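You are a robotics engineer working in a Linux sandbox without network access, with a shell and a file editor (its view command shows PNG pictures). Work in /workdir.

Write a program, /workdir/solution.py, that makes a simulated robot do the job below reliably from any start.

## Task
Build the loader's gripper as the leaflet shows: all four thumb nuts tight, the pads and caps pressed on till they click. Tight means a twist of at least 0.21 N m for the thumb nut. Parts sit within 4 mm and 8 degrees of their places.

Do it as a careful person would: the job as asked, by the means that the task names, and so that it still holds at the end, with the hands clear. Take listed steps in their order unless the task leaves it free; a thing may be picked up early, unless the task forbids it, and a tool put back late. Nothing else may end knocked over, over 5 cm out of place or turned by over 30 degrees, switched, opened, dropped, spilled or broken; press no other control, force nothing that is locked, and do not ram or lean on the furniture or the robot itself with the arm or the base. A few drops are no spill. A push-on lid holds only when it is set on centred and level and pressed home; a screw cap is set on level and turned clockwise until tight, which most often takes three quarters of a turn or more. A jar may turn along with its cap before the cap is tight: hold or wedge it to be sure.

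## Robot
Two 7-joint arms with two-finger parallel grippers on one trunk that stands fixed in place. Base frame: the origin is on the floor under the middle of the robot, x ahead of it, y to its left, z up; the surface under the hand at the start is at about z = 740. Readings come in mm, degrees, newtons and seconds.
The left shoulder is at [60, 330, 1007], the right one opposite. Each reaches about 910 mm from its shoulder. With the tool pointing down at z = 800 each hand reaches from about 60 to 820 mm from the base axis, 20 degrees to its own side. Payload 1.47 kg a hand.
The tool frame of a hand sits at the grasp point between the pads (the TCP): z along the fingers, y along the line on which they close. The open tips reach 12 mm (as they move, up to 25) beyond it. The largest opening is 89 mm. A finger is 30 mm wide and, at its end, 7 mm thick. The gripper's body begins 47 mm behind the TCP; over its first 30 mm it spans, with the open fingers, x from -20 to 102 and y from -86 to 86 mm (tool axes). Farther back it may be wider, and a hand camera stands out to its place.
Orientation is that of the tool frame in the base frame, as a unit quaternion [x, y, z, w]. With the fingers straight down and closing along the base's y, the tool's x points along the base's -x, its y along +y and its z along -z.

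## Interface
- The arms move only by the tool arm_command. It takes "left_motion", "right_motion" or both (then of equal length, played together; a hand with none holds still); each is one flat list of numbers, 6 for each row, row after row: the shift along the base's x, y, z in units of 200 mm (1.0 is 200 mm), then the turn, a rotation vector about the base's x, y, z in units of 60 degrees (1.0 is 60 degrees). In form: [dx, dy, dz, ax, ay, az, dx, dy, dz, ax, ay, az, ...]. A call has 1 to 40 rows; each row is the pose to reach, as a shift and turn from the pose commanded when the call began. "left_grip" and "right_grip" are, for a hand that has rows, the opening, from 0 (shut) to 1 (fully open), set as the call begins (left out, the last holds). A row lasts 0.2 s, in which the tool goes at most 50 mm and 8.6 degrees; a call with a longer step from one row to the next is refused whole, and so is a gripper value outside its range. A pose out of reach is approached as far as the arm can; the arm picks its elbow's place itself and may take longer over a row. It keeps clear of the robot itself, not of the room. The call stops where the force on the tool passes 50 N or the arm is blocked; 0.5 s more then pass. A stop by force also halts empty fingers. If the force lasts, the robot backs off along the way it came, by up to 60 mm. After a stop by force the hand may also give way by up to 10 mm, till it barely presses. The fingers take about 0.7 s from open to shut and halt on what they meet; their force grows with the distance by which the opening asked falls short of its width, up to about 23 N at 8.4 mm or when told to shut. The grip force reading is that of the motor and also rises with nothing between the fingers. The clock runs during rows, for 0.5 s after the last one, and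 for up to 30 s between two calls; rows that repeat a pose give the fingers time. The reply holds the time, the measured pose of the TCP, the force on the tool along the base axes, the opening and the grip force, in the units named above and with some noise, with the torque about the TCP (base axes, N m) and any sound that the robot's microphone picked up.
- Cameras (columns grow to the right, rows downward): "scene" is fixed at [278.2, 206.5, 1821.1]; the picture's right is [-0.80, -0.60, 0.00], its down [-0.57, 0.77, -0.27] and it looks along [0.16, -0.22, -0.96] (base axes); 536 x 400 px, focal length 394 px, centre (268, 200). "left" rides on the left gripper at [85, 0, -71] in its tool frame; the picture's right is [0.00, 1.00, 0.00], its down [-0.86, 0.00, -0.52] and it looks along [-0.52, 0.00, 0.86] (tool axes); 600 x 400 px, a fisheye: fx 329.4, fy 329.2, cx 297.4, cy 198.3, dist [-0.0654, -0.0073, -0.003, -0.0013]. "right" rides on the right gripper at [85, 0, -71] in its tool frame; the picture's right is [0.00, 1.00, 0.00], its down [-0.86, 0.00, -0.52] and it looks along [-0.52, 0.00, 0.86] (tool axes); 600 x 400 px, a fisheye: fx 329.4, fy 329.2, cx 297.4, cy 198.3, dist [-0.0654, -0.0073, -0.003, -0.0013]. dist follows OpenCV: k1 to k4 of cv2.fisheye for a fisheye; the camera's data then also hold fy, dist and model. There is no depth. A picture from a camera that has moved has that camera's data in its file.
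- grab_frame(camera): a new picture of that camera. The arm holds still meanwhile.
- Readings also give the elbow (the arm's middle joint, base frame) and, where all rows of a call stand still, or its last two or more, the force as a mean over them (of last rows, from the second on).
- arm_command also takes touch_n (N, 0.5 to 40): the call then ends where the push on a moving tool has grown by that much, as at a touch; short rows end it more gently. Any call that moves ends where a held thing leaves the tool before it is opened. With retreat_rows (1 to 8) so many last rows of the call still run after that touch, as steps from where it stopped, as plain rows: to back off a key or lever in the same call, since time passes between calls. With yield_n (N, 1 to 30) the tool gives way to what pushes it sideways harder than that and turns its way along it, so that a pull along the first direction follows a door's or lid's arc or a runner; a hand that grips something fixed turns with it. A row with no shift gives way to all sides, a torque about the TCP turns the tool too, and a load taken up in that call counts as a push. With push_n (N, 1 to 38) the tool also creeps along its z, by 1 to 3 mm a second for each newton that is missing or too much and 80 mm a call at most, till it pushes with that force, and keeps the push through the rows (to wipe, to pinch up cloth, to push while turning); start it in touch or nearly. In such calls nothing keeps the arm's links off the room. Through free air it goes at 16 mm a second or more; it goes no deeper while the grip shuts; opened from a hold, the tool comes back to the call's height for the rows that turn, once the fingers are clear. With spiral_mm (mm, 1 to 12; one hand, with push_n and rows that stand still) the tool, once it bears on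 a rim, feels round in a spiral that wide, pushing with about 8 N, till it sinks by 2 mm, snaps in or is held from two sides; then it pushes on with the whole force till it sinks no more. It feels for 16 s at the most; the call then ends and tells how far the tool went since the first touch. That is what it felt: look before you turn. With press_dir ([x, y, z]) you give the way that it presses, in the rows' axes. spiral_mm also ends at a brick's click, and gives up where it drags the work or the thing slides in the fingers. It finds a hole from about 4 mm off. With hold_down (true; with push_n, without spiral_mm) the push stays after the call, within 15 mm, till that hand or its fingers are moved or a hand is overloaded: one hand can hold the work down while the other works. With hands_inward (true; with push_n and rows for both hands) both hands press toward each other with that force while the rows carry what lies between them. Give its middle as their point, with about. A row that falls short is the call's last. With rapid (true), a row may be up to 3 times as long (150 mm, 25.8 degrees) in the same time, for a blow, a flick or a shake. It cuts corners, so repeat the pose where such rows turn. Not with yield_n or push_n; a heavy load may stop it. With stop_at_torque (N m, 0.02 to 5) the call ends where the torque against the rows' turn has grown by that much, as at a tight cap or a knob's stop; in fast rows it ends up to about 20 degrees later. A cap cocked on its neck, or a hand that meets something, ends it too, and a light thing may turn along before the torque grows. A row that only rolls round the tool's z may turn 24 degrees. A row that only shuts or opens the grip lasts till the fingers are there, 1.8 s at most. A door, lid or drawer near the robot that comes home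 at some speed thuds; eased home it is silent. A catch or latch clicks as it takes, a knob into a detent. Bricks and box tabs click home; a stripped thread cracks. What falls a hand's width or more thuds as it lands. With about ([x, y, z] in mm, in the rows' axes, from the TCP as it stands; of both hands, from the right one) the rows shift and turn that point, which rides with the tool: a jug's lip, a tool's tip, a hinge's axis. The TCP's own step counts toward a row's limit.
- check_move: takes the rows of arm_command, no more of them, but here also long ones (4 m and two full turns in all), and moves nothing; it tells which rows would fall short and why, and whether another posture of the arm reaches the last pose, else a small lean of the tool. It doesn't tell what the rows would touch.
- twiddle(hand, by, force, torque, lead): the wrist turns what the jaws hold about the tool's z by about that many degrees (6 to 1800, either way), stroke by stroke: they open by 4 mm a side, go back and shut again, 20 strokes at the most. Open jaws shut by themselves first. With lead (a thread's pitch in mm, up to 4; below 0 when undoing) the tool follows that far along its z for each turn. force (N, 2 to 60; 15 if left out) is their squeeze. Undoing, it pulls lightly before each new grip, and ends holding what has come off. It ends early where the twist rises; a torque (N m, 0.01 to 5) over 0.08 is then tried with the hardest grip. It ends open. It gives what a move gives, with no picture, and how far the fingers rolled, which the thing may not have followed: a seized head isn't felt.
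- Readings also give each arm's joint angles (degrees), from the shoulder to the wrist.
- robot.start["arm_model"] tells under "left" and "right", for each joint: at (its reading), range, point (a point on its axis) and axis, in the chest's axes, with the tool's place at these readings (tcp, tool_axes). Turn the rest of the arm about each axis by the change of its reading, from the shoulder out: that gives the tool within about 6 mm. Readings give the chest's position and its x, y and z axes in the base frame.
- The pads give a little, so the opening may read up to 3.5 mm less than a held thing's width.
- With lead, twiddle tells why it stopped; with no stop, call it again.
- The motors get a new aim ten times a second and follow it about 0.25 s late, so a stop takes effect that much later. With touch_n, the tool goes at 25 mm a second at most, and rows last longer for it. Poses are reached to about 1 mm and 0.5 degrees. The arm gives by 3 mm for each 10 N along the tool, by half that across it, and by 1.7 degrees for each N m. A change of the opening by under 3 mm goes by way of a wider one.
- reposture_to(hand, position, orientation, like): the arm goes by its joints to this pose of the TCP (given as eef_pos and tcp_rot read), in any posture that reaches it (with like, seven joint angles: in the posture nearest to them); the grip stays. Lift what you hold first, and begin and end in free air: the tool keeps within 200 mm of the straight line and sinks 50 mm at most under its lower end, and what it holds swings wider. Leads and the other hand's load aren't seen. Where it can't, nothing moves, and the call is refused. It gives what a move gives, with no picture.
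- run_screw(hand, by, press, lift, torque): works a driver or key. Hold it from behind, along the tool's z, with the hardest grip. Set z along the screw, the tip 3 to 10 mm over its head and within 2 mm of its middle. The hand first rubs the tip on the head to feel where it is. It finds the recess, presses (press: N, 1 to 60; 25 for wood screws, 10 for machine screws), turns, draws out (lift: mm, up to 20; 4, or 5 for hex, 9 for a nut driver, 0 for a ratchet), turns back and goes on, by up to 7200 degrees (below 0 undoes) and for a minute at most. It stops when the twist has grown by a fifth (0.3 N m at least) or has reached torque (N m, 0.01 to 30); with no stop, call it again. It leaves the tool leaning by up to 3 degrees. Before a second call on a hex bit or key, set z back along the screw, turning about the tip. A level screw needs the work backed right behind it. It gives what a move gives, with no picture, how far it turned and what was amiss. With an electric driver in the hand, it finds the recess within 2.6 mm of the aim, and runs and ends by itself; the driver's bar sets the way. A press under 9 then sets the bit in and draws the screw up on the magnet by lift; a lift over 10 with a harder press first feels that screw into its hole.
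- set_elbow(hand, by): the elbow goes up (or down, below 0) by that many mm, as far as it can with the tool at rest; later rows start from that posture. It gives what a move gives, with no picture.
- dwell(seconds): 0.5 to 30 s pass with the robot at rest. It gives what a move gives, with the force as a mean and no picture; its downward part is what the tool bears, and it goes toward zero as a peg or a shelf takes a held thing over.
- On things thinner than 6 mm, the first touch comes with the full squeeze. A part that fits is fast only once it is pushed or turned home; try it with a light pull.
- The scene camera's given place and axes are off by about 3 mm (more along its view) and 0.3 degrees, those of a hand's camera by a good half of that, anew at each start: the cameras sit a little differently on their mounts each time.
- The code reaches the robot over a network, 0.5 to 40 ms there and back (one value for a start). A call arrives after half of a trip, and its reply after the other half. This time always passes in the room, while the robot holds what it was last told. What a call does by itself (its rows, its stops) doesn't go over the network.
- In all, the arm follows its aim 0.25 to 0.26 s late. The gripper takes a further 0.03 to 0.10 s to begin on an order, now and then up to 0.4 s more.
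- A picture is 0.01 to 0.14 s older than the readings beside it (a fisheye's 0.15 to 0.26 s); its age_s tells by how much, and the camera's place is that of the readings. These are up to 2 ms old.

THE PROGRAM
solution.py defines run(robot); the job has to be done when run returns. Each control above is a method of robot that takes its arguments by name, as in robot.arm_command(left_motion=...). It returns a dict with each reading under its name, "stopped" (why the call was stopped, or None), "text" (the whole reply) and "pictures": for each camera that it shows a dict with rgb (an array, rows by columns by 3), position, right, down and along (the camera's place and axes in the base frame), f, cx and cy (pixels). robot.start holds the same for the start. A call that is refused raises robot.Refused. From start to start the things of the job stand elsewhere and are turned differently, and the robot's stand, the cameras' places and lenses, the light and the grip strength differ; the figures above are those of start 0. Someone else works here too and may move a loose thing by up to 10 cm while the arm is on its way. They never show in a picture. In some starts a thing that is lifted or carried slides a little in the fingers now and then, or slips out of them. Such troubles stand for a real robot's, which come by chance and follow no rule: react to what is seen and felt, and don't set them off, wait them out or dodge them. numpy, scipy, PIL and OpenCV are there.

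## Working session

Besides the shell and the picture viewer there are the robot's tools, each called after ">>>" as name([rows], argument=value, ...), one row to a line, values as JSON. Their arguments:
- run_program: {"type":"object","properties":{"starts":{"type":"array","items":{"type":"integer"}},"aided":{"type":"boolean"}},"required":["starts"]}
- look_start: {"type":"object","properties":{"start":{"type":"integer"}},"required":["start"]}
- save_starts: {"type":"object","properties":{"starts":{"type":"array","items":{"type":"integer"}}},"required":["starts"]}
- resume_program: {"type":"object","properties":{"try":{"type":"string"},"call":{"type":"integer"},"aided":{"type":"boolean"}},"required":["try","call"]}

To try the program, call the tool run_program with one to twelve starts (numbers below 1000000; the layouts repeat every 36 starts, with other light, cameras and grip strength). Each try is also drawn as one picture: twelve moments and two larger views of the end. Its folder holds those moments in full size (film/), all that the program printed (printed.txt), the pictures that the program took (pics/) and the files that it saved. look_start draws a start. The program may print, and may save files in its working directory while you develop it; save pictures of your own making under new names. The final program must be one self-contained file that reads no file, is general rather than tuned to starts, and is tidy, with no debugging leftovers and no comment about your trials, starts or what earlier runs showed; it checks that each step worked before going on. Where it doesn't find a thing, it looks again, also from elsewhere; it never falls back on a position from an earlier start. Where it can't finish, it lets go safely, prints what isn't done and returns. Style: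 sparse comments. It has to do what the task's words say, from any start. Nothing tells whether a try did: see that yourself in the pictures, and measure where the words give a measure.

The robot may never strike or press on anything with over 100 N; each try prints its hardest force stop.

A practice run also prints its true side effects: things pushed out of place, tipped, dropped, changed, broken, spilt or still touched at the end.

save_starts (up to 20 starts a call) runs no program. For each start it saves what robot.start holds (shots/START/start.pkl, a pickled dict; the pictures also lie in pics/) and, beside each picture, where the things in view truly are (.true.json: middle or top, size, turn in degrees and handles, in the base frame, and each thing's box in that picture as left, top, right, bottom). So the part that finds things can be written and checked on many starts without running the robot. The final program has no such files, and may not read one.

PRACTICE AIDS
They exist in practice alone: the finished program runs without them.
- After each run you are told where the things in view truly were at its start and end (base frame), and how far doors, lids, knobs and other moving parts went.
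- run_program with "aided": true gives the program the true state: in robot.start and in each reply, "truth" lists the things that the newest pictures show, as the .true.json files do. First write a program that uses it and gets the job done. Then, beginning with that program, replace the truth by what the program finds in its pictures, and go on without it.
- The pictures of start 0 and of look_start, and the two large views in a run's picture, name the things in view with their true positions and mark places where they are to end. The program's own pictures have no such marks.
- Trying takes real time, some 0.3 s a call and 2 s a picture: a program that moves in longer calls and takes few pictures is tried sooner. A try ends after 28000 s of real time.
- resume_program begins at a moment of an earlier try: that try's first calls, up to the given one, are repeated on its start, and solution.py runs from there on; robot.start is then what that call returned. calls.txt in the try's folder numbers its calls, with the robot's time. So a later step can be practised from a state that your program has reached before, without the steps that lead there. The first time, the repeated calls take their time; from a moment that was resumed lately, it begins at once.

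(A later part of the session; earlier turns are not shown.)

```bash
cd /workdir; cat src/d_view.py src/e_find.py
```

```text
# ---------------------------------------------------------------- cameras and edge fitting

class View:
    """One picture; `fix` corrects the camera's given place and axes (3 mm, 3 degrees)."""

    def __init__(self, picture, fix, covers=()):
        self.rgb = np.asarray(picture["rgb"])
        u, _, vt = np.linalg.svd(np.array([picture["right"], picture["down"], picture["along"]], float).T)
        self.given = pose(picture["position"], u @ vt)
        self.focal = np.array([picture["f"], picture.get("fy", picture["f"])], float)
        self.centre = np.array([picture["cx"], picture["cy"]], float)
        self.dist = np.asarray(picture.get("dist", ()), float).ravel()
        self.fisheye = picture.get("model") == "fisheye"
        self.covers = list(covers)
        self.tone = cv2.GaussianBlur(np.sqrt(self.rgb.astype(np.float32) + 8), (0, 0), 0.7)
        self.correct(fix)

    def correct(self, fix):
        self.frame = self.given @ pose(fix[:3], turn(fix[3:]))
        self.eye = self.frame[:3, 3]

    def stretch(self, angle):
        a, k = angle * angle, self.dist
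        return 1 + a * (k[0] + a * (k[1] + a * (k[2] + a * k[3])))

    def project(self, X):
        c = (np.asarray(X, float) - self.eye) @ self.frame[:3, :3]
        r = np.hypot(c[..., 0], c[..., 1]) + 1e-9
        if self.fisheye:
            angle = np.minimum(np.arctan2(r, c[..., 2]), 1.3)
            scale = angle * self.stretch(angle) / r
        else:
            scale = 1 / np.maximum(c[..., 2], 1.0)
        return self.centre + self.focal * c[..., :2] * scale[..., None]

    def ray(self, uv):
        m = (np.asarray(uv, float) - self.centre) / self.focal
        r = np.linalg.norm(m, axis=-1, keepdims=True) + 1e-9
        if not self.fisheye:
            return unit(np.concatenate([m, np.ones_like(r)], -1)) @ self.frame[:3, :3].T
        angle = r
        for _ in range(8):
            angle = r / self.stretch(angle)
        return np.concatenate([m / r * np.sin(angle), np.cos(angle)], -1) @ self.frame[:3, :3].T

    def on_plane(self, uv, z):
        ray = self.ray(uv)
        return self.eye + ray * ((z - self.eye[2]) / np.minimum(ray[..., 2], -1e-3))[..., None]

    def inside(self, uv, margin=4):
        h, w = self.rgb.shape[:2]
        ok = (uv > margin).all(-1) & (uv < np.array([w, h]) - 1 - margin).all(-1)
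        if self.fisheye:
            ok &= np.linalg.norm(uv - self.centre, axis=-1) < 0.93 * self.focal[0]
        return ok

    def sample(self, image, uv):
        uv = uv.astype(np.float32)
        return cv2.remap(image, uv[..., 0], uv[..., 1], cv2.INTER_LINEAR, borderMode=cv2.BORDER_REPLICATE)

    def hidden(self, X, things, grow):
        out = np.zeros(len(X), bool)
        for solids, T in things:
            back = inverse(T)
            local, eye = apply(back, X), apply(back, self.eye)
            for solid in solids:
                out |= solid.crossing(local, eye, grow) < 1
        return out

    def trace(self, things):
        """For each pixel: the point that it shows, and on which of the things (-1: on the table's plane)."""
        h, w = self.rgb.shape[:2]
        ends = self.on_plane(np.dstack(np.meshgrid(np.arange(w), np.arange(h))), TABLE)
        share, which = np.ones((h, w)), np.full((h, w), -1)
        for i, (solids, T) in enumerate(things):
            for solid in solids:
                uv = self.project(apply(T, solid.points @ solid.frame[:3, :3].T + solid.frame[:3, 3]))
                a, b = (np.clip(c, 0, [w, h]).astype(int) for c in (uv.min(0) - 25, uv.max(0) + 25))
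                box = np.s_[a[1]:b[1], a[0]:b[0]]
                t = solid.crossing(apply(inverse(T), self.eye), apply(inverse(T), ends[box]))
                which[box][t < share[box]] = i
                share[box] = np.minimum(share[box], t)
        return self.eye + share[..., None] * (ends - self.eye), which

    def edges(self, solids, T, others=()):
        """Points and tangents, in the thing's frame, of its edges that this picture shows."""
        eye = apply(inverse(T), self.eye)
        points, tangents = (np.vstack(a) for a in zip(*(s.edges(eye) for s in solids)))
        X = apply(T, points)
        ok = self.inside(self.project(X)) & ~self.hidden(X, [(solids, T)], -0.3)
        ok[ok] = ~(self.hidden(X[ok], others, -0.3) | self.hidden(X[ok], self.covers, 1.0))
        return points[ok], tangents[ok]

    def across(self, X, tangents):
        uv = self.project(X)
        t = unit(self.project(X + 0.1 * tangents) - uv)
        return uv, t, np.stack([-t[..., 1], t[..., 0]], -1)

    def search(self, X, tangents, reach):
        """The nearest clear step in the picture across each edge point, and how clear it is."""
        uv, t, n = self.across(X, tangents)
        s = np.arange(-reach - 1.5, reach + 1.51, 0.5)
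        line = uv[:, None] + s[None, :, None] * n[:, None]
        profile = sum(self.sample(self.tone, line + k * t[:, None]) for k in (-1.2, 0, 1.2)) / 3
        step = np.linalg.norm(profile[:, 3:] - profile[:, :-3], axis=2) / 1.5
        s = (s[3:] + s[:-3]) / 2
        peak = (step[:, 1:-1] >= step[:, :-2]) & (step[:, 1:-1] >= step[:, 2:])
        merit = peak * np.sqrt(step[:, 1:-1]) * np.exp(-0.5 * (s[1:-1] / (0.7 * reach)) ** 2)
        i, rows = merit.argmax(1) + 1, np.arange(len(uv))
        a, b, c = step[rows, i - 1], step[rows, i], step[rows, i + 1]
        offset = s[i] + 0.25 * np.clip((c - a) / np.maximum(2 * b - a - c, 1e-6), -2, 2)
        return uv + offset[:, None] * n, n, np.clip((b - 0.08) / 0.35, 0, 1) * (merit.max(1) > 0)


def solve(residuals, weights, x, prior, scale, start=None):
    """Robust Gauss-Newton; `prior` is each parameter's spread about `start`."""
    start = np.zeros(len(x)) if start is None else start
    r = residuals(x)
    J = np.stack([(residuals(x + 1e-3 * e) - r) / 1e-3 for e in np.eye(len(x))], 1)
    step = np.zeros(len(x))
    for _ in range(5):
        w = weights / (1 + ((r + J @ step) / scale) ** 2) ** 1.5
        H = J.T @ (J * w[:, None]) + np.diag(prior ** -2.0)
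        step = -np.linalg.solve(H, J.T @ (w * r) + (x - start) / prior ** 2)
    return x + step, r + J @ step, H


def moved(T, x, pivot):
    """T shifted by x[:3] and turned by x[3:] about a point, all in the base frame."""
    R = turn(x[3:6])
    return pose(pivot + R @ (T[:3, 3] - pivot) + x[:3], R @ T[:3, :3])


Fit = namedtuple("Fit", "T support count")


def fit(views, solids, T, spread, others=(), reaches=(5, 3, 2, 1.5), axes=np.eye(3), pivot=None):
    """The pose that lays the thing's edges on the pictures, the share of them that is found, and their number.

    `spread` tells how far it may lie from T: three shifts along `axes` and three turns about them.
    """
    pivot = apply(T, middle(solids)) if pivot is None else pivot
    spread = np.array(spread, float)
    free = spread > 0
    basis = np.kron(np.eye(2), axes)[:, free]
    x = np.zeros(free.sum())
    for reach in reaches:
        now, seen = moved(T, basis @ x, pivot), []
        for view in views:
            P, t = view.edges(solids, now, others)
            if len(P) > 3:
                seen.append((view, P, *view.search(apply(now, P), t @ now[:3, :3].T, reach)))
        if not seen:
            return Fit(T, 0.0, 0)

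        def residuals(y):
            M = moved(T, basis @ y, pivot)
            return np.concatenate([((v.project(apply(M, P)) - q) * n).sum(1) for v, P, q, n, _ in seen])

        weights = np.concatenate([s[-1] for s in seen])
        x, r, _ = solve(residuals, weights, x, spread[free], reach / 3)
    return Fit(moved(T, basis @ x, pivot), float(np.sum(np.sqrt(weights) * (np.abs(r) < 0.9)) / max(len(r), 20)), len(r))


def merit(hit):
    """Edges found count for a pose and edges missed against it."""
    return (hit.support - 0.45) * hit.count


def best_fit(views, solids, starts, *settings, **more):
    return max((fit(views, solids, T, *settings, **more) for T in starts), key=lambda hit: hit.support)


ON_TABLE = (20, 20, 0, 0, 0, 20)


# ---------------------------------------------------------------- finding things by colour and outline

def log_colours(view):
    c = np.log(cv2.GaussianBlur(view.rgb.astype(np.float32), (0, 0), 0.8) + 3)
    return np.dstack([c[..., 0] - c[..., 1], c[..., 2] - c[..., 1], c.mean(2)])


def table_colour(view):
    grid = np.mgrid[380:760:10, -450:450:10].reshape(2, -1).T
    uv = view.project(np.c_[grid, np.full(len(grid), TABLE)])
    c = view.sample(log_colours(view), uv[view.inside(uv)][None])[0]
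    first = np.median(c[c[:, 1] <= np.percentile(c[:, 1], 40)], axis=0)
    return np.median(c[np.abs(c[:, :2] - first[:2]).max(1) < 0.05], axis=0)


def colour_masks(c):
    """Which pixels have each kind's colour; `c` is log red, blue and brightness against the table's."""
    red, blue, light = c[..., 0], c[..., 1], c[..., 2]
    hue, strength = np.degrees(np.arctan2(blue, red)), np.hypot(red, blue)
    grey = (0.9 * blue - 0.43 * red > 0.065) & (strength < 0.33) & (red < 0.1)
    yellow = (hue > -105) & (hue < -62) & (strength > 0.17)
    return {
        "table": (0.9 * blue - 0.43 * red <= 0.065) & (strength < 0.12),
        "fixture": grey,
        "slide rail": grey & (light > -0.6),
        "air cylinder": grey | (light < -1.2),
        "finger lever": grey & (light > -1.1),
        "thumb nut": (grey & (light < -0.33)) | ((light < -1.1) & (strength < 0.33)),
        "flanged bush": yellow,
        "spacer sleeve": yellow,
        "toggle link": (hue > -62) & (hue < -22) & (strength > 0.22),
        "jaw pad": (np.abs(hue) < 22) & (strength > 0.3),
        "cover plate": (np.abs(hue) > 152) & (strength > 0.33),
        "port cap": (hue > 105) & (hue < 150) & (strength > 0.36),
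    }


def grown(mask, by):
    return cv2.dilate(mask.astype(np.uint8), disc(by)) > 0


class Plan:
    """A picture laid onto the table's plane, where each thing shows as its shadow from the camera."""

    def __init__(self, view, table, low, high, step):
        self.view, self.low, self.step = view, np.array(low, float), step
        x, y = np.meshgrid(np.arange(low[0], high[0], step), np.arange(low[1], high[1], step))
        uv = view.project(np.dstack([x, y, np.full(x.shape, TABLE)]))
        self.shape = x.shape
        self.seen = view.inside(uv) & ~grown(self.shadow(view.covers), 3 / step)
        colours = view.sample(log_colours(view), uv) - table
        bare = self.seen & (np.abs(colours[..., :2]).max(2) < 0.05)
        if bare.mean() > 0.05:
            colours -= np.median(colours[bare], axis=0)
        self.colours = colours
        self.masks = {k: m & self.seen for k, m in colour_masks(colours).items()}
        bare = cv2.erode(self.masks["table"].astype(np.uint8), np.ones((5, 5), np.uint8))
        count, labels, stats, _ = cv2.connectedComponentsWithStats(bare)
        wide = [i for i in range(1, count) if stats[i, 4] * step ** 2 > 1500]
        self.top = np.zeros(self.shape, np.uint8)
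        if wide:
            cv2.fillConvexPoly(self.top, cv2.convexHull(cv2.findNonZero(np.isin(labels, wide).astype(np.uint8))), 1)
        self.top = self.top > 0

    def cast(self, X):
        eye = self.view.eye
        scale = (eye[2] - TABLE) / np.maximum(eye[2] - X[..., 2:], 8.0)
        return (eye[:2] + (X[..., :2] - eye[:2]) * scale - self.low) / self.step

    def shadow(self, things, corner=(0, 0), shape=None):
        mask = np.zeros(shape or self.shape, np.uint8)
        for solids, T in things:
            for solid in solids:
                outline = (self.cast(apply(T, solid.corners)) - corner) * 8
                cv2.fillConvexPoly(mask, cv2.convexHull(outline.astype(np.int32)), 1, shift=3)
        return mask > 0

    def share(self, kind, solids, T, others):
        """How much of the thing's shadow has its colour."""
        body = self.shadow([(solids, T)]) & self.seen & ~self.shadow(others)
        return float(self.masks[kind][body].mean()) if body.sum() > 10 else 1.0

    def under(self, cell, T, solids):
        """T shifted so that the shadow of the thing's middle falls on this cell."""
        eye, mid = self.view.eye, apply(T, middle(solids))
        xy = eye[:2] + (self.low + cell * self.step - eye[:2]) * (eye[2] - mid[2]) / (eye[2] - TABLE)
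        return shifted(T, np.r_[xy - mid[:2], 0])

    def slide(self, solids, T, inner, outer, play):
        """The best shift of the thing's shadow within `play` cells: its score and the pose."""
        cells = self.cast(apply(T, corners_of(solids)))
        rim = int(np.ceil(7 / self.step))
        a, b = np.floor(cells.min(0)).astype(int) - rim, np.ceil(cells.max(0)).astype(int) + rim + 1
        body = self.shadow([(solids, T)], a, tuple(b - a)[::-1])
        ring = grown(body, rim) & ~grown(body, 1)
        size, centre = tuple(int(v) for v in b - a + 2 * play), tuple((a + b - 1) / 2)
        score = sum(cv2.matchTemplate(cv2.getRectSubPix(field, size, centre), np.float32(m / m.sum()), cv2.TM_CCORR)
                    for field, m in ((inner, body), (outer, ring)))
        _, best, _, at = cv2.minMaxLoc(score)
        return best - 1, self.under(self.cast(apply(T, middle(solids))) + at - play, T, solids)

    def find(self, kind, solids, rests, yaws, known=(), anywhere=False):
        """Poses at which the picture shows such a thing, best first, each with a score up to 1."""
        taken = grown(self.shadow(known), 1)
        own = self.masks[kind] & ~taken
        unknown = taken | ~self.seen | (~self.top & ~own)
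        around = ~own if anywhere else self.masks["table"]
        inner = np.float32(np.pad((own + 0.35 * (taken | ~self.seen))[1:-1, 1:-1], 1))
        outer = np.float32(np.maximum(around, 0.75 * unknown))
        left = cv2.morphologyEx(np.uint8(own & (self.top | anywhere)), cv2.MORPH_OPEN, np.ones((2, 2), np.uint8))
        size = max(np.prod(np.sort(np.ptp(s.corners, axis=0))[:2]) for s in solids) / self.step ** 2
        size = max(size, 0.5 * max(cv2.contourArea(np.float32(s.outline)) for s in solids) / self.step ** 2)
        found = []
        count, labels, stats, centres = cv2.connectedComponentsWithStats(left)
        for i in range(1, count):
            if not 0.4 * size < stats[i, 4] < 60 * size:
                continue
            blob = labels == i
            if kind in ("flanged bush", "spacer sleeve"):
                red, blue = self.colours[blob].mean(0)[:2]
                if (red > -0.195 * blue) != (kind == "flanged bush"):
                    continue
            for _ in range(3):
                cells = cv2.findNonZero(np.uint8(blob))[:, 0]
                centre, play = (cells.min(0) + cells.max(0)) / 2, np.ptp(cells, axis=0) // 2 + 2
                tries = [(R, yaw) for R, steps in zip(rests, yaws) for yaw in steps]
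                _, T = max((self.slide(solids, self.under(centre, flat(0, 0, TABLE, yaw) @ R, solids), inner, outer, play)
                            for R, yaw in tries), key=lambda hit: hit[0])
                score, T = self.slide(solids, T, inner, outer, np.array([4, 4]))
                if score < 0.35:
                    break
                found.append((score, T))
                blob &= ~grown(self.shadow([(solids, T)]), 3 / self.step)
                if blob.sum() < 0.6 * size:
                    break
        return sorted(found, key=lambda hit: -hit[0])
```

```bash
cd /workdir; cat src/f_bench.py src/g_stray.py
```

```text
# ---------------------------------------------------------------- what is where on the bench

class Trouble(Exception):
    """A step didn't work out; it may be tried afresh."""


class Refusal(Trouble):
    """The robot wouldn't take a call."""


class Dropped(Trouble):
    """The held part has left the fingers."""


class Unseen(Trouble):
    """A part felt right, but the pictures don't show it in its seat."""


class Part:
    """`seen_from`: the distance of the picture that gave its pose; `doubt`: how far it may stick out of its hold."""

    def __init__(self, kind, T, seen_from=np.inf):
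        self.kind, self.T, self.seen_from, self.doubt = kind, T, seen_from, 0.0
        self.solids, self.kit = SHAPES[kind], KIT[kind]

    def thing(self):
        return self.solids, self.T

    def centre(self):
        return apply(self.T, middle(self.solids))

    def clearance(self, things):
        return gap(apply(self.T, skin(self.solids)), things)

    def overlaps(self, other):
        return apart(self.centre(), other.centre()) < 12 or self.clearance([other.thing()]) < -2

    def play(self, shift, spin, rise=0.0):
        return shift, shift, rise, 0, 0, spin * bool(self.kit.period or 20 < tilt_of(self.T) < 160)


def flipped(solids, T, way=(180, 0, 0)):
    """The pose turned over about the middle of the part's body."""
    centre = middle(solids if solids[0].round_as else solids[:1])
    return T @ pose(centre, turn(way)) @ pose(-centre)


class Bench:
    def __init__(self, views):
        self.loose, self.fitted, self.pictures, self.last_seen = [], [], [], None
        plans = [Plan(v, v.table, (150, -700), (1350, 700), 3.0) for v in views]
        hits = [T for p in plans for _, T in p.find("fixture", FIXTURE, [np.eye(4)], [range(-105, -70, 5)], anywhere=True)[:1]]
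        hit = best_fit(views, FIXTURE, hits, ON_TABLE) if hits else None
        if not hit or hit.support < 0.35:
            raise Trouble("the fixture isn't in sight")
        self.base = hit.T
        self.find_leaflet(views)

    def find_leaflet(self, views):
        plans = [Plan(v, v.table, (150, -700), (1350, 700), 4.0) for v in views]
        bare = np.float32(np.any([p.masks["table"] for p in plans], axis=0))
        foot, play = [block(0, 100, -215, 215, 0, 0.1)], np.array([28, 70])
        _, self.leaflet = max((plans[0].slide(foot, self.base @ flat(0, 230, 0, yaw), 1 - bare, bare, play)
                               for yaw in range(66, 115, 2)), key=lambda hit: hit[0])

    def built(self, without=None):
        return [(FIXTURE, self.base)] + [p.thing() for p in self.fitted if p is not without]

    def things(self, without=None):
        return self.built(without) + [(LEAFLET, self.leaflet)] + [p.thing() for p in self.loose if p is not without]

    def upright(self):
        return [(LEAFLET, self.leaflet), (WALLS, self.base)]

    def obstacles(self, without=None):
        return self.things(without) + [(WALLS, self.base)]

    def on_table(self, p, margin=0.0):
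        return TABLE_TOP.distance(apply(inverse(self.base), p)) < -margin

    def in_sight(self, view, part):
        """The share of the part that this picture can show."""
        X = apply(part.T, np.vstack([s.points[::2] for s in part.solids]))
        ok = view.inside(view.project(X), 8) & ~view.hidden(X, view.covers, 1.0)
        return float((ok & ~view.hidden(X, self.things(part), -0.5)).mean())

    def confirm(self, plan, part):
        """Refit a loose part in this picture; False if it isn't there."""
        view, others = plan.view, self.things(part)
        far = np.linalg.norm(part.centre() - view.eye)
        reaches = (10, 6, 3, 2, 1.5) if far < 0.7 * part.seen_from else (4, 2, 1.5)
        T, support, _ = fit([view], part.solids, part.T, part.play(5, 5), others, reaches)
        if support < 0.5 or plan.share(part.kind, part.solids, T, others) < 0.4:
            return False
        if far < 1.3 * part.seen_from:
            part.T, part.seen_from = T, far
        return True

    def study(self, view, centre, radius, step):
        """Bring the list of loose parts up to date around a point; gives those that the picture shows."""
        plan = Plan(view, view.table, centre[:2] - radius, centre[:2] + radius, step)
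        shown = []
        for part in [p for p in self.loose if np.abs(p.centre() - centre)[:2].max() < radius - 40]:
            sight = self.in_sight(view, part)
            if sight > 0.45 and self.confirm(plan, part):
                shown.append(part)
            elif sight > 0.8 and np.linalg.norm(part.centre() - view.eye) < max(1.5 * part.seen_from, 350):
                note('gone', part.kind, part.T[:3, 3])  #DEV
                self.lose(part)
        for kind, kit in KIT.items():
            if sum(p.kind == kind for p in self.fitted) == kit.count:
                continue
            yaws = np.arange(0, kit.period, 5 if kind == "finger lever" else 10) if kit.period else [0]
            for score, T in plan.find(kind, SHAPES[kind], [np.eye(4)], [yaws], self.things()):
                part = Part(kind, T, np.linalg.norm(T[:3, 3] - view.eye))
                twins = [T, T @ flat(0, 0, 0, 180)] if kind == "cover plate" else [T]
                part.T, support, _ = best_fit([view], part.solids, twins, part.play(20, 20), self.things(), (8, 5, 3, 2, 1.5))
                rivals = [p for p in self.loose if part.overlaps(p)]
                if any(p in shown or p.seen_from < part.seen_from for p in rivals):
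                    continue
                if score > 0.4 and support > 0.6 and score + support > 1.25 and self.in_sight(view, part) > 0.6:
                    note('new', kind, part.T[:3, 3], heading(part.T[:, 0]), score, support, len(rivals))  #DEV
                    self.loose = [p for p in self.loose if p not in rivals] + [part]
                    shown.append(part)
        return shown

    def lose(self, part):
        self.loose, self.fitted = ([p for p in parts if p is not part] for parts in (self.loose, self.fitted))
        self.last_seen = part.centre()

    def turned_over(self, view, part):
        """Whether a round part that was taken to be upright stands on its head."""
        if part.kit.period or part.kit.reversible or tilt_of(part.T) > 1:
            return False
        hits = [fit([view], part.solids, T, part.play(2, 0), self.things(part)) for T in (part.T, flipped(part.solids, part.T))]
        note('over', part.kind, [round(merit(h)) for h in hits])  #DEV
        return merit(hits[1]) > merit(hits[0]) + 3

    def seated(self, views, part):
        """Whether the pictures show a part at its pose, which is brought up to date."""
        hit = max((fit(views, part.solids, raised(part.T, h), part.play(0.7, 2, 1), self.things(part)) for h in (0, 3, 6)), key=merit)
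        shift = hit.T[:3, 3] - part.T[:3, 3]
        note('seated', part.kind, shift, (inverse(self.base) @ hit.T)[:2, 3], heading((inverse(self.base) @ hit.T)[:, 0]), hit.support, hit.count)  #DEV
        if hit.support < 0.5 or abs(shift[2]) > 2 or np.hypot(*shift[:2]) > 2.5:
            return False
        part.T = raised(hit.T, -shift[2])
        return True

    def levers(self):
        return [p for p in self.fitted if p.kind == "finger lever"]

    def refit_levers(self, views):
        for lever in self.levers():
            for angles in (range(-4, 5, 2), range(-50, 51, 2)):
                hit = max((fit(views, lever.solids, lever.T @ flat(0, 0, 0, angle), (0.3, 0.3, 0, 0, 0, 2), self.things(lever),
                               (4, 2, 1.5), pivot=lever.T[:3, 3]) for angle in angles), key=merit)
                note('lever', (inverse(self.base) @ hit.T)[:2, 3], heading((inverse(self.base) @ hit.T)[:, 0]), hit.support)  #DEV
                if hit.support > 0.45:
                    lever.T = hit.T
                    break

    def missing(self):
        return [kind for kind, kit in KIT.items() if sum(p.kind == kind for p in self.loose + self.fitted) < kit.count]


def calibrate(views, base):
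    """Fit the fixture's pose and both hand cameras' errors together to these pictures."""
    names = sorted({v.name for v in views})
    x, prior = np.zeros(3 + 6 * len(names)), np.array([5, 5, 2] + [1.8, 1.8, 1.8, 0.2, 0.2, 0.2] * len(names))

    def place(y):
        for view in views:
            view.correct(y[3 + 6 * names.index(view.name):][:6])
        return moved(base, np.r_[y[:2], 0, 0, 0, y[2]], base[:3, 3])

    for reach in (9, 6, 4, 2.5, 1.5, 1.5):
        T, seen = place(x), []
        for view in views:
            P, t = view.edges(FIXTURE, T)
            seen.append((view, P, *view.search(apply(T, P), t @ T[:3, :3].T, reach)))

        def residuals(y):
            M = place(y)
            return np.concatenate([((v.project(apply(M, P)) - q) * n).sum(1) for v, P, q, n, _ in seen])

        x, r, _ = solve(residuals, np.concatenate([s[-1] for s in seen]) * 0.3, x, prior, reach / 3)
    note('calibrated', x, float(np.median(np.abs(r))))  #DEV
    return place(x), {name: x[3 + 6 * i:][:6] for i, name in enumerate(names)}


# ---------------------------------------------------------------- finding a part that has fallen

GREY = ("slide rail", "air cylinder", "finger lever", "thumb nut")
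YELLOW = ("flanged bush", "spacer sleeve")


def balanced(view, bare):
    colours = log_colours(view) - view.table
    bare = bare & (np.abs(colours[..., :2]).max(2) < 0.06)
    return colours - np.median(colours[bare], axis=0) if bare.mean() > 0.02 else colours


class Clue:
    """What a picture tells of a stray part: for each pixel from 1 (it shows there) to -1 (it does not)."""

    def __init__(self, view, bench, kind):
        self.view, things = view, bench.things()
        self.points, which = view.trace(things + view.covers)
        self.depth = np.linalg.norm(self.points - view.eye, axis=2)
        family = next((f for f in (GREY, YELLOW) if kind in f), (kind,))
        similar = [SHAPES[k] for k in family] + [LEAFLET] + [FIXTURE] * (kind in GREY)
        alike = np.isin(which, [i for i, (solids, _) in enumerate(things) if any(solids is s for s in similar)])
        table = (which < 0) & bench.on_table(self.points, 6)
        alike = grown(alike | ((which < 0) & ~table), 3)
        colours = balanced(view, table)
        own = colour_masks(colours)[kind]
        self.sign = np.where(own, np.float32(~alike), -1.0).astype(np.float32)
        for old in bench.pictures:
            if kind in GREY and old.name == view.name and np.linalg.norm(old.eye - view.eye) < 8:
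                before, window = old.sample(balanced(old, table), old.project(self.points))[..., 2], np.ones((3, 3))
                lighter, darker = colours[..., 2] - cv2.dilate(before, window), cv2.erode(before, window) - colours[..., 2]
                change, open_ = darker if kind == "thumb nut" else lighter, own & alike & (which >= 0)
                strong = max(0.15, 0.55 * cv2.medianBlur(change * open_, 5).max()) if kind == "thumb nut" else 0.15
                self.sign[open_] = np.select([change > strong, np.maximum(lighter, darker) > 0.1], [1, 0.1], -0.25)[open_]
        pixels = np.dstack(np.meshgrid(np.arange(which.shape[1]), np.arange(which.shape[0])))
        self.sign[grown(which >= len(things), 5) | ~view.inside(pixels)] = 0

    def at(self, X):
        """The sign for each point in space, and whether the picture can show that point."""
        uv = self.view.project(X)
        shown = self.view.inside(uv)
        u, v = np.rint(uv * shown[:, None]).astype(int).T
        shown &= np.linalg.norm(X - self.view.eye, axis=1) < self.depth[v, u] + 1
        return self.sign[v, u] * shown, shown

    def spots(self, area):
        """Places behind the patches that could be the part, with their size against that area."""
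        patches = cv2.morphologyEx(np.uint8(self.sign > 0.5), cv2.MORPH_OPEN, np.ones((3, 3), np.uint8))
        count, labels = cv2.connectedComponents(cv2.dilate(patches, np.ones((5, 5), np.uint8)))
        for label in range(1, count):
            patch = (labels == label) & (patches > 0)
            size = np.sum((self.depth[patch] / self.view.focal[0]) ** 2) / area
            if size > 0.15:
                yield np.median(self.points[patch], axis=0), size


def suspects(clues, kind):
    """Places where these pictures suggest a stray part of this kind, the likeliest first."""
    solids = SHAPES[kind]
    a, b, c = np.sort(np.ptp(solids[0].corners, axis=0))
    spots = [(p, min(size, 1)) for clue in clues for p, size in clue.spots(0.5 * (a + b) * c)]
    places, near = [], 25 + 0.25 * c
    while spots:
        weight, p = max(((sum(w for q, w in spots if apart(p, q) < near), p) for p, _ in spots), key=lambda s: s[0])
        group = [(q, w) for q, w in spots if apart(p, q) < near]
        spots = [(q, w) for q, w in spots if apart(p, q) >= near]
        p = np.average([q for q, _ in group], axis=0, weights=[w for _, w in group])
        watching = sum(clue.at((p + 12 * UP)[None])[1][0] for clue in clues)
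        places.append((weight / (watching + 1), p))
    return [p for weight, p in sorted(places, key=lambda s: -s[0]) if weight > 0.12]


def likely_poses(clues, bench, kind, spot):
    """Poses in which the part fills the space where the pictures agree on it."""
    solids, random = SHAPES[kind], np.random.default_rng(0)
    centre, size = middle(solids), np.ptp(corners_of(solids), axis=0)
    half, step = 45 + 0.6 * size.max(), 1.2 + size.max() / 120
    low, high = np.r_[spot[:2] - half, TABLE - 3], np.r_[spot[:2] + half, spot[2] + 45 + 0.3 * size.max()]
    grid = np.stack(np.meshgrid(*(np.arange(a, b, step) for a, b in zip(low, high)), indexing="ij"), -1)
    X = grid.reshape(-1, 3)
    signs = np.array([clue.at(X)[0] for clue in clues])
    yes, no = np.maximum(signs, 0).sum(0), np.maximum(-signs, 0).sum(0)
    field = (yes - 2 * no) / (yes + 2 * no + 1)
    field[X[:, 2] < TABLE - 1] = -1
    live = np.flatnonzero(field > -0.3)
    field[live[distances(X[live], bench.things(), 1) < -1]] = -1
    seeds = X[field > 0.5 * max(field.max(), 0.2)]
    if len(seeds) < 20:
        return []
    field = gaussian_filter(field.reshape(grid.shape[:3]), 0.7)
    cloud = centre + random.uniform(-0.5, 0.5, (20000, 3)) * (size + 12)
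    depth = distances(cloud, [(solids, np.eye(4))], 10)
    inner, outer = cloud[(depth < -0.5) & (depth > -4)][:160] - centre, cloud[(depth > 2) & (depth < 6)][:160] - centre

    def scores(R, p):
        def values(points):
            cells = np.rint((points @ R.transpose(0, 2, 1) + (p - low)[:, None]) / step).astype(int)
            return field[tuple(np.clip(cells, 0, np.array(field.shape) - 1).transpose(2, 0, 1))]
        return values(inner).mean(1) - 0.5 * np.maximum(values(outer), 0).mean(1)

    R, p = Rotation.random(30000, random).as_matrix(), random.choice(seeds, 30000)
    score = scores(R, p)
    for keep, shift, spin in ((1000, 4, 10), (500, 2, 5), (300, 1, 2)):
        best = np.argsort(-score)[:keep]
        R, p, score = R[best], p[best], score[best]
        for _ in range(20):
            turns = random.normal(0, spin, (keep, 3)) * np.minimum(1, 60 / np.roll([size, np.roll(size, 1)], 1, 1).max(0))
            R2, p2 = R @ Rotation.from_rotvec(turns, degrees=True).as_matrix(), p + random.normal(0, shift, (keep, 3))
            new = scores(R2, p2)
            better = new > score
            R[better], p[better], score[better] = R2[better], p2[better], new[better]
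    note('likely', kind, float(score.max()))  #DEV
    return distinct(kind, [pose(p[i], R[i]) @ pose(-centre) for i in np.argsort(-score) if score[i] > 0.1], 40)


def distinct(kind, poses, most):
    kept = []
    for T in poses:
        if len(kept) < most and not any(same_place(kind, T, M, 2) for M in kept):
            kept.append(T)
    return kept


def same_place(kind, A, B, within):
    """Whether the part takes up the same space in both poses."""
    solids = SHAPES[kind]
    return distances(apply(A, corners_of(solids)), [(solids, B)]).max() < within


def pose_of(clues, bench, kind, spot):
    """The pose of a stray part of this kind near the spot, or None."""
    solids, kit, things = SHAPES[kind], KIT[kind], bench.things()
    views = sorted((clue.view for clue in clues if clue.at((spot + 12 * UP)[None])[1][0]), key=lambda v: np.linalg.norm(v.eye - spot))[:7]
    long = np.eye(3)[np.ptp(solids[0].corners, axis=0).argmax()]
    ways = [long * angle for angle in range(0, 360, 45)] if kit.period else [(0, 0, 0), (180, 0, 0)]

    def ranked(starts, others, reaches):
        return sorted((fit(views, solids, T, (5, 5, 5, 15, 15, 15), others, reaches) for T in starts), key=merit, reverse=True)

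    hits = ranked(likely_poses(clues, bench, kind, spot), (), (12, 7, 3))
    for _ in range(2):
        starts = [flipped(solids, T, way) for T in distinct(kind, [hit.T for hit in hits], 2 if kit.period else 6) for way in ways]
        hits = ranked(starts + [flipped(solids, T, (0, 0, 180)) for T in starts if kit.period == 360], things, (9, 5, 3, 2, 1.5))
    note('pose', kind, apply(hits[0].T, middle(solids)), tilt_of(hits[0].T), hits[0].support, hits[0].count, [(round(tilt_of(h.T)), round(merit(h))) for h in hits[:8]]) if hits else 0  #DEV
    if not hits or hits[0].support < 0.52 or hits[0].count < 60:
        return None
    return flipped(solids, hits[0].T) if kit.reversible and hits[0].T[2, 2] < 0 else hits[0].T
```

```bash
cd /workdir; cat src/h_hand.py src/i_mover.py
```

```text
# ---------------------------------------------------------------- arms

LIMB = 44.0


class Hand:
    def __init__(self, robot, readings, name):
        self.robot, self.readings, self.name = robot, readings, name
        self.side = 1 if name == "left" else -1
        model, chest = robot.start["arm_model"][name], np.array(robot.start["chest position"])
        self.at, self.limits = np.array(model["at"]), np.array(model["range"])
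        self.points, self.axes = np.array(model["point"]) + chest, unit(np.array(model["axis"]))
        self.rest = pose(np.array(model["tcp"]) + chest, self.tool()[:3, :3])
        self.shoulder = self.points[0]
        self.span = np.linalg.norm(np.diff(self.points[[1, 3, 5]], axis=0), axis=1).sum()
        wrist = apply(inverse(self.rest), self.points[5])
        self.wrist_back, self.wrist_aside = -wrist[2], np.hypot(*wrist[:2])
        self.home, self.fix = aimed(300, 330 * self.side, 1060, 180), np.zeros(6)
        self.table = table_colour(View(robot.start["pictures"][name], self.fix))
        self.load = self.hold = self.width = None
        self.snapped = False
        self.aim, self.parked = self.tool(), False

    def read(self, what):
        return self.readings[f"{self.name}_{what}"]

    def tool(self):
        return pose(self.read("eef_pos"), Rotation.from_quat(self.read("tcp_rot")).as_matrix())

    def opening(self):
        return float(self.read("gripper_width"))

    def angles(self):
        return np.array(self.read("joint angles"), float)

    def thing(self):
        return hand_solids(self.opening()) + [CAMERA_BODY], self.tool()

    def skin(self):
        points = hand_skin(round(self.opening()))
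        return np.vstack([points, apply(self.hold, skin(self.load.solids))]) if self.load else points

    def forward(self, q):
        R, t, points, axes = np.eye(3), np.zeros(3), [], []
        for point, axis, angle in zip(self.points, self.axes, q - self.at):
            points.append(R @ point + t)
            axes.append(R @ axis)
            Q = turn(axis * angle)
            t, R = t + R @ (point - Q @ point), R @ Q
        return pose(t, R) @ self.rest, np.array(points), np.array(axes)

    def outward(self, p):
        return unit((p[:3] - self.shoulder) * [1, 1, 0])

    def slack(self, T):
        """How much longer the arm is than this pose needs."""
        z = T[:3, 2]
        neck = T[:3, 3] - self.wrist_back * z
        out = self.outward(neck)
        return self.span - np.linalg.norm(neck - self.wrist_aside * unit(out - (out @ z) * z) - self.shoulder)

    def limbs(self, q):
        """Centres of balls of radius LIMB round elbow, forearm and wrist, which stand out to the arm's own side."""
        _, points, axes = self.forward(q)
        elbow, wrist = points[3] + 85 * self.side * axes[3], points[5] + 60 * self.side * axes[5]
        return np.array([elbow, (elbow + wrist) / 2, wrist, points[5]])

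    def refine(self, T, q):
        """The posture near q, with the same third joint, that gives this pose; or None."""
        q, free = np.array(q, float), [0, 1, 3, 4, 5, 6]
        for _ in range(40):
            M, points, axes = self.forward(q)
            error = np.r_[T[:3, 3] - M[:3, 3], 300 * cv2.Rodrigues(T[:3, :3] @ M[:3, :3].T)[0].ravel()]
            if np.linalg.norm(error) < 0.1:
                return q
            J = np.hstack([np.cross(axes, M[:3, 3] - points), 300 * axes]).T[:, free]
            q[free] += np.clip(np.degrees(np.linalg.solve(J.T @ J + 25 * np.eye(6), J.T @ error)), -20, 20)
        return None

    def joints(self, T, tuck=0.0, margin=3.0):
        """The posture that gives this pose with the elbow straight up, or tucked in by an angle; or None."""
        if self.slack(T) < -3:
            return None
        swing = -self.side * heading(T[:3, 3] - self.shoulder)
        q = self.refine(T, [swing - tuck, 15, tuck, 100, 0, 55, wrap(swing + self.side * heading(-T[:3, 0]) - 180)])
        if q is not None:
            q[6] = wrap(q[6])
            if ((q > self.limits[:, 0] + margin) & (q < self.limits[:, 1] - margin)).all():
                return q
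        return None

    def between(self, a, b, step=3.0):
        return np.linspace(a, b, int(np.abs(b - a).max() / step) + 2)

    def leaned(self, T, slack=4.0, pivot=None):
        """T, with the tool leaning outward no more than the arm's reach demands."""
        pivot = T[:3, 3] if pivot is None else pivot
        axis = np.cross(self.outward(T[:3, 3]), UP)
        for angle in np.arange(0, 50, 0.5):
            M = moved(T, np.r_[0, 0, 0, axis * angle], pivot)
            if self.slack(M) >= slack:
                break
        return M

    def call(self, control, aim, /, **arguments):
        """`aim` is the pose that the call commands; moves scatter about it, so later ones start from it."""
        try:
            reply = getattr(self.robot, control)(**arguments)
        except self.robot.Refused as refusal:
            raise Refusal(f"{control} was refused: {refusal}") from None
        self.readings.update(reply)
        if aim is None or reply["stopped"] or np.linalg.norm(aim[:3, 3] - self.read("eef_pos")) > 8:
            self.resync()
        else:
            self.aim = aim
        log_call(self, control, arguments, reply)  #DEV
        self.snapped |= "snap" in str(reply.get("heard"))
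        if self.load and self.opening() < self.width - 5:
            part, self.load = self.load, None
            raise Dropped(f"the {part.kind} slipped out")
        return reply

    def resync(self):
        now = self.tool()
        self.aim = now if angle_between(self.aim, now) > 0.7 else pose(now[:3, 3], self.aim[:3, :3])

    def rows(self, rows, opening=None, **options):
        rows = np.array(rows, float)
        if opening is not None:
            options[f"{self.name}_grip"] = float(np.clip(opening / 89, 0, 1))
        options[f"{self.name}_motion"] = (rows / [200, 200, 200, 60, 60, 60]).ravel().tolist()
        aim = None if "push_n" in options else moved(self.aim, rows[-1], self.aim[:3, 3])
        return self.call("arm_command", aim, **options)

    def by(self, shift, spin=(0, 0, 0), step=30.0, **options):
        """A straight move from the commanded pose; it ends early at a stop."""
        whole = np.r_[shift, spin].astype(float)
        n = int(np.ceil(max(np.linalg.norm(shift) / step, np.linalg.norm(spin) / 8, 1)))
        for done in range(0, n, 40):
            reply = self.rows(np.outer(np.arange(1, min(n - done, 40) + 1) / n, whole), **options)
            if reply["stopped"]:
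                break
        return reply

    def line(self, T, **options):
        return self.by(*np.split(offset(self.aim, T), 2), **options)

    def grip(self, opening):
        return self.rows(np.zeros((1, 6)), opening)

    def swing(self, q):
        T = self.forward(q)[0]
        try:
            self.unhindered(self.call("reposture_to", T, hand=self.name, position=T[:3, 3].tolist(),
                                      orientation=Rotation.from_matrix(T[:3, :3]).as_quat().tolist(), like=q.tolist()))
        except Refusal:
            note('REFUSED', self.angles(), q)  #DEV
            self.glide([self.aim] + [self.forward(step)[0] for step in self.between(self.angles(), q)[1:]])

    def glide(self, way):
        """Follow a chain of close poses at an easy pace."""
        steps = [max(np.linalg.norm(B[:3, 3] - A[:3, 3]) / 28, angle_between(A, B) / 7) for A, B in zip(way, way[1:])]
        along = np.r_[0, np.cumsum(np.add(steps, 1e-6))]
        marks = np.interp(np.linspace(0, along[-1], int(along[-1]) + 2)[1:], along, np.arange(len(way)))
        way = [moved(way[i], offset(way[i], way[i + 1]) * (mark - i), way[i][:3, 3])
               for mark, i in zip(marks, np.minimum(marks.astype(int), len(way) - 2))]
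        for done in range(0, len(way), 22):
            self.unhindered(self.rows([offset(self.aim, T) for T in way[done:done + 22]]))

    def unhindered(self, reply):
        if reply["stopped"]:
            raise Trouble(f"the {self.name} arm was stopped on its way")

    def view_of(self, picture):
        view = View(picture, self.fix)
        view.name, view.table, view.tool = self.name, self.table, view.given @ inverse(CAMERA)
        view.covers = [(hand_solids(self.opening()), view.tool)]
        return view

    def look(self):
        time.sleep(0.5)
        reply = self.robot.grab_frame(camera=self.name)
        view = self.view_of(reply["pictures"][self.name])
        log_view(view, reply)  #DEV
        return view


@lru_cache(None)
def hand_skin(opening):
    return skin(hand_solids(opening) + [CAMERA_BODY])


# ---------------------------------------------------------------- moving about

def upward(T):
    """The steepest way up on which the jaws slide off what is between them."""
    return unit(UP - T[2, 1] * T[:3, 1])


class Mover:
    def __init__(self, robot):
        self.robot, self.readings = robot, dict(robot.start)
        self.hands = [Hand(robot, self.readings, name) for name in ("left", "right")]
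        self.bench = None

    def other(self, hand):
        return self.hands[hand is self.hands[0]]

    def elbow_room(self, hand, q):
        balls = hand.limbs(q)
        return min(gap(balls, self.bench.upright() + self.bench.built(), 80), balls[:, 2].min() - TABLE - 45) - LIMB

    def posture(self, hand, T, margin=3.0):
        """Joint angles for a pose, with the elbow tucked in as far as the walls demand; or None."""
        for tuck in (0, 25, -25, 50, -50):
            q = hand.joints(T, tuck, margin)
            if q is None and not tuck:
                break
            if q is not None and self.elbow_room(hand, q) > 0:
                return q
        return None

    def lowest(self, hand, T, relief, least):
        """The height from which hand and load clear everything, at this place and in this attitude."""
        X = hand.skin()
        for _ in range(2):
            T = raised(T, relief.lift(apply(hand.leaned(T), X), least))
        return T[2, 3]

    def route(self, hand, goal):
        """Postures to swing through: the lowest way on which hand and arm stay clear."""
        relief, X, now = Relief(self.bench.obstacles(hand.load)), hand.skin(), hand.angles()
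        other, room = [self.other(hand).thing()], min(0, self.elbow_room(hand, now) - 1)
        heights = [max(T[2, 3], self.lowest(hand, T, relief, 48) + 3) for T in (hand.aim, goal)]

        def free(q):
            P = apply(hand.forward(q)[0], X)
            return relief.lift(P, 48) < 4 and self.elbow_room(hand, q) > room and gap(P, other, 10) >= 10

        for detour in (None, "in front", "elbow in"):
            for floor in np.arange(min(heights), max(1130, min(heights) + 1), 20):
                first, last = (hand.leaned(raised(T, max(z, floor) - T[2, 3])) for T, z in zip((hand.aim, goal), heights))
                a, b = hand.refine(first, now), self.posture(hand, last, 1)
                if b is None:
                    break
                qs = [now if a is None else a, b]
                if detour == "in front":
                    via = hand.joints(aimed(420, 200 * hand.side, floor, 180))
                    qs[1:1] = [np.r_[via[:6], q[6]] for q in qs]
                if detour == "elbow in":
                    qs[1:1] = [hand.refine(T, q + np.array([-1, 0, 1, 0, 0, 0, 0]) * (40 - q[2])) for T, q in zip((first, last), qs)]
                if all(q is not None for q in qs) and all(free(q) for a, b in zip(qs, qs[1:]) for q in hand.between(a, b)[1:]):
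                    return first, qs
        raise Trouble(f"the {hand.name} arm has no free way")

    def swing_over(self, hand, goal):
        first, qs = self.route(hand, goal)
        if first[2, 3] > hand.aim[2, 3] + 3:
            hand.unhindered(hand.line(first))
        for a, b in zip(qs, qs[1:]):
            for q in np.linspace(a, b, int(abs(b[0] - a[0]) / 65) + 2)[1:]:
                hand.swing(q)

    def carry(self, hand, goal):
        """Take the load over the goal, gently and no higher than need be; False if the arm has to swing for it."""
        a, b = hand.angles(), self.posture(hand, hand.leaned(goal), 1)
        if b is None or b[2] or abs(a[2]) > 12:
            return False
        relief = Relief(self.bench.obstacles(hand.load), 12 + hand.load.doubt)
        # The wrist turns first: rows that turn it far would draw the elbow outward.
        turned = np.r_[a[:6], b[6]] if abs(b[6] - a[6]) > 30 else a
        qs = hand.between(turned, b, 0.7)
        way = [hand.forward(q)[0] for q in qs]
        z = np.array([self.lowest(hand, T, relief, 22 + hand.load.doubt) for T in way])
        z[0] = max(hand.aim[2, 3], *(self.lowest(hand, hand.forward(q)[0], relief, 22) for q in hand.between(a, turned)))
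        z[-1] = max(z[-1], goal[2, 3])
        along = np.r_[0, np.cumsum([apart(A[:3, 3], B[:3, 3]) + angle_between(A, B) for A, B in zip(way, way[1:])])]
        z = (z - np.maximum(np.abs(along - along[:, None]) - 15, 0)).max(1)
        way = [hand.leaned(raised(T, height - T[2, 3]), 3) for T, height in zip(way, z)]
        q = hand.refine(way[0], turned)
        if z.max() > 1000 or q is None or min(self.elbow_room(hand, q) for q in qs[::4]) < 0:
            return False
        hand.unhindered(hand.line(hand.leaned(raised(hand.aim, z[0] - hand.aim[2, 3]), 3), step=20))
        if turned is not a:
            hand.swing(q)
        hand.glide([hand.aim] + way[1:])
        return True

    def travel(self, hand, goal):
        if not self.other(hand).parked:
            self.park(self.other(hand))
        hand.parked = False
        if not (hand.load and self.carry(hand, goal)):
            self.swing_over(hand, goal)
        goal = hand.leaned(goal, 3)
        if hand.aim[2, 3] > goal[2, 3] + 1:
            hand.unhindered(hand.line(goal, step=20))

    def park(self, hand):
        self.swing_over(hand, hand.home)
        hand.parked = True

    def spread(self, hand, opening):
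        """Set the empty fingers' opening, after rising to where there is room for that."""
        if abs(hand.opening() - opening) > 2:
            X = apply(hand.aim, np.vstack([hand_skin(round(opening)), hand.skin()]))
            lift = Relief(self.bench.things()).lift(X, 48)
            if lift > 0:
                hand.line(hand.leaned(raised(hand.aim, lift + 3)))
            hand.grip(opening)

    def viewpoint(self, hand, p, yaw, pitch=0.0, back=0.0):
        """A pose over p, clear of everything, that this hand can take at about this yaw; or None."""
        relief = Relief(self.bench.obstacles(), 24)
        for more in (0, 20, -20, 45, -45):
            T = aimed(*p, yaw + more, pitch)
            T = shifted(T, back * unit(T[:3, 0] * [1, 1, 0]))
            for inward in (0, 50, 100):
                M = shifted(T, inward * unit(np.r_[self.bench.base[:2, 3] - [150, 0] - p[:2], 0]))
                lift = max(0.0, self.lowest(hand, M, relief, 60) - M[2, 3])
                if lift < 90 and self.posture(hand, hand.leaned(raised(M, lift)), 8) is not None:
                    return raised(M, lift)
        return None
```

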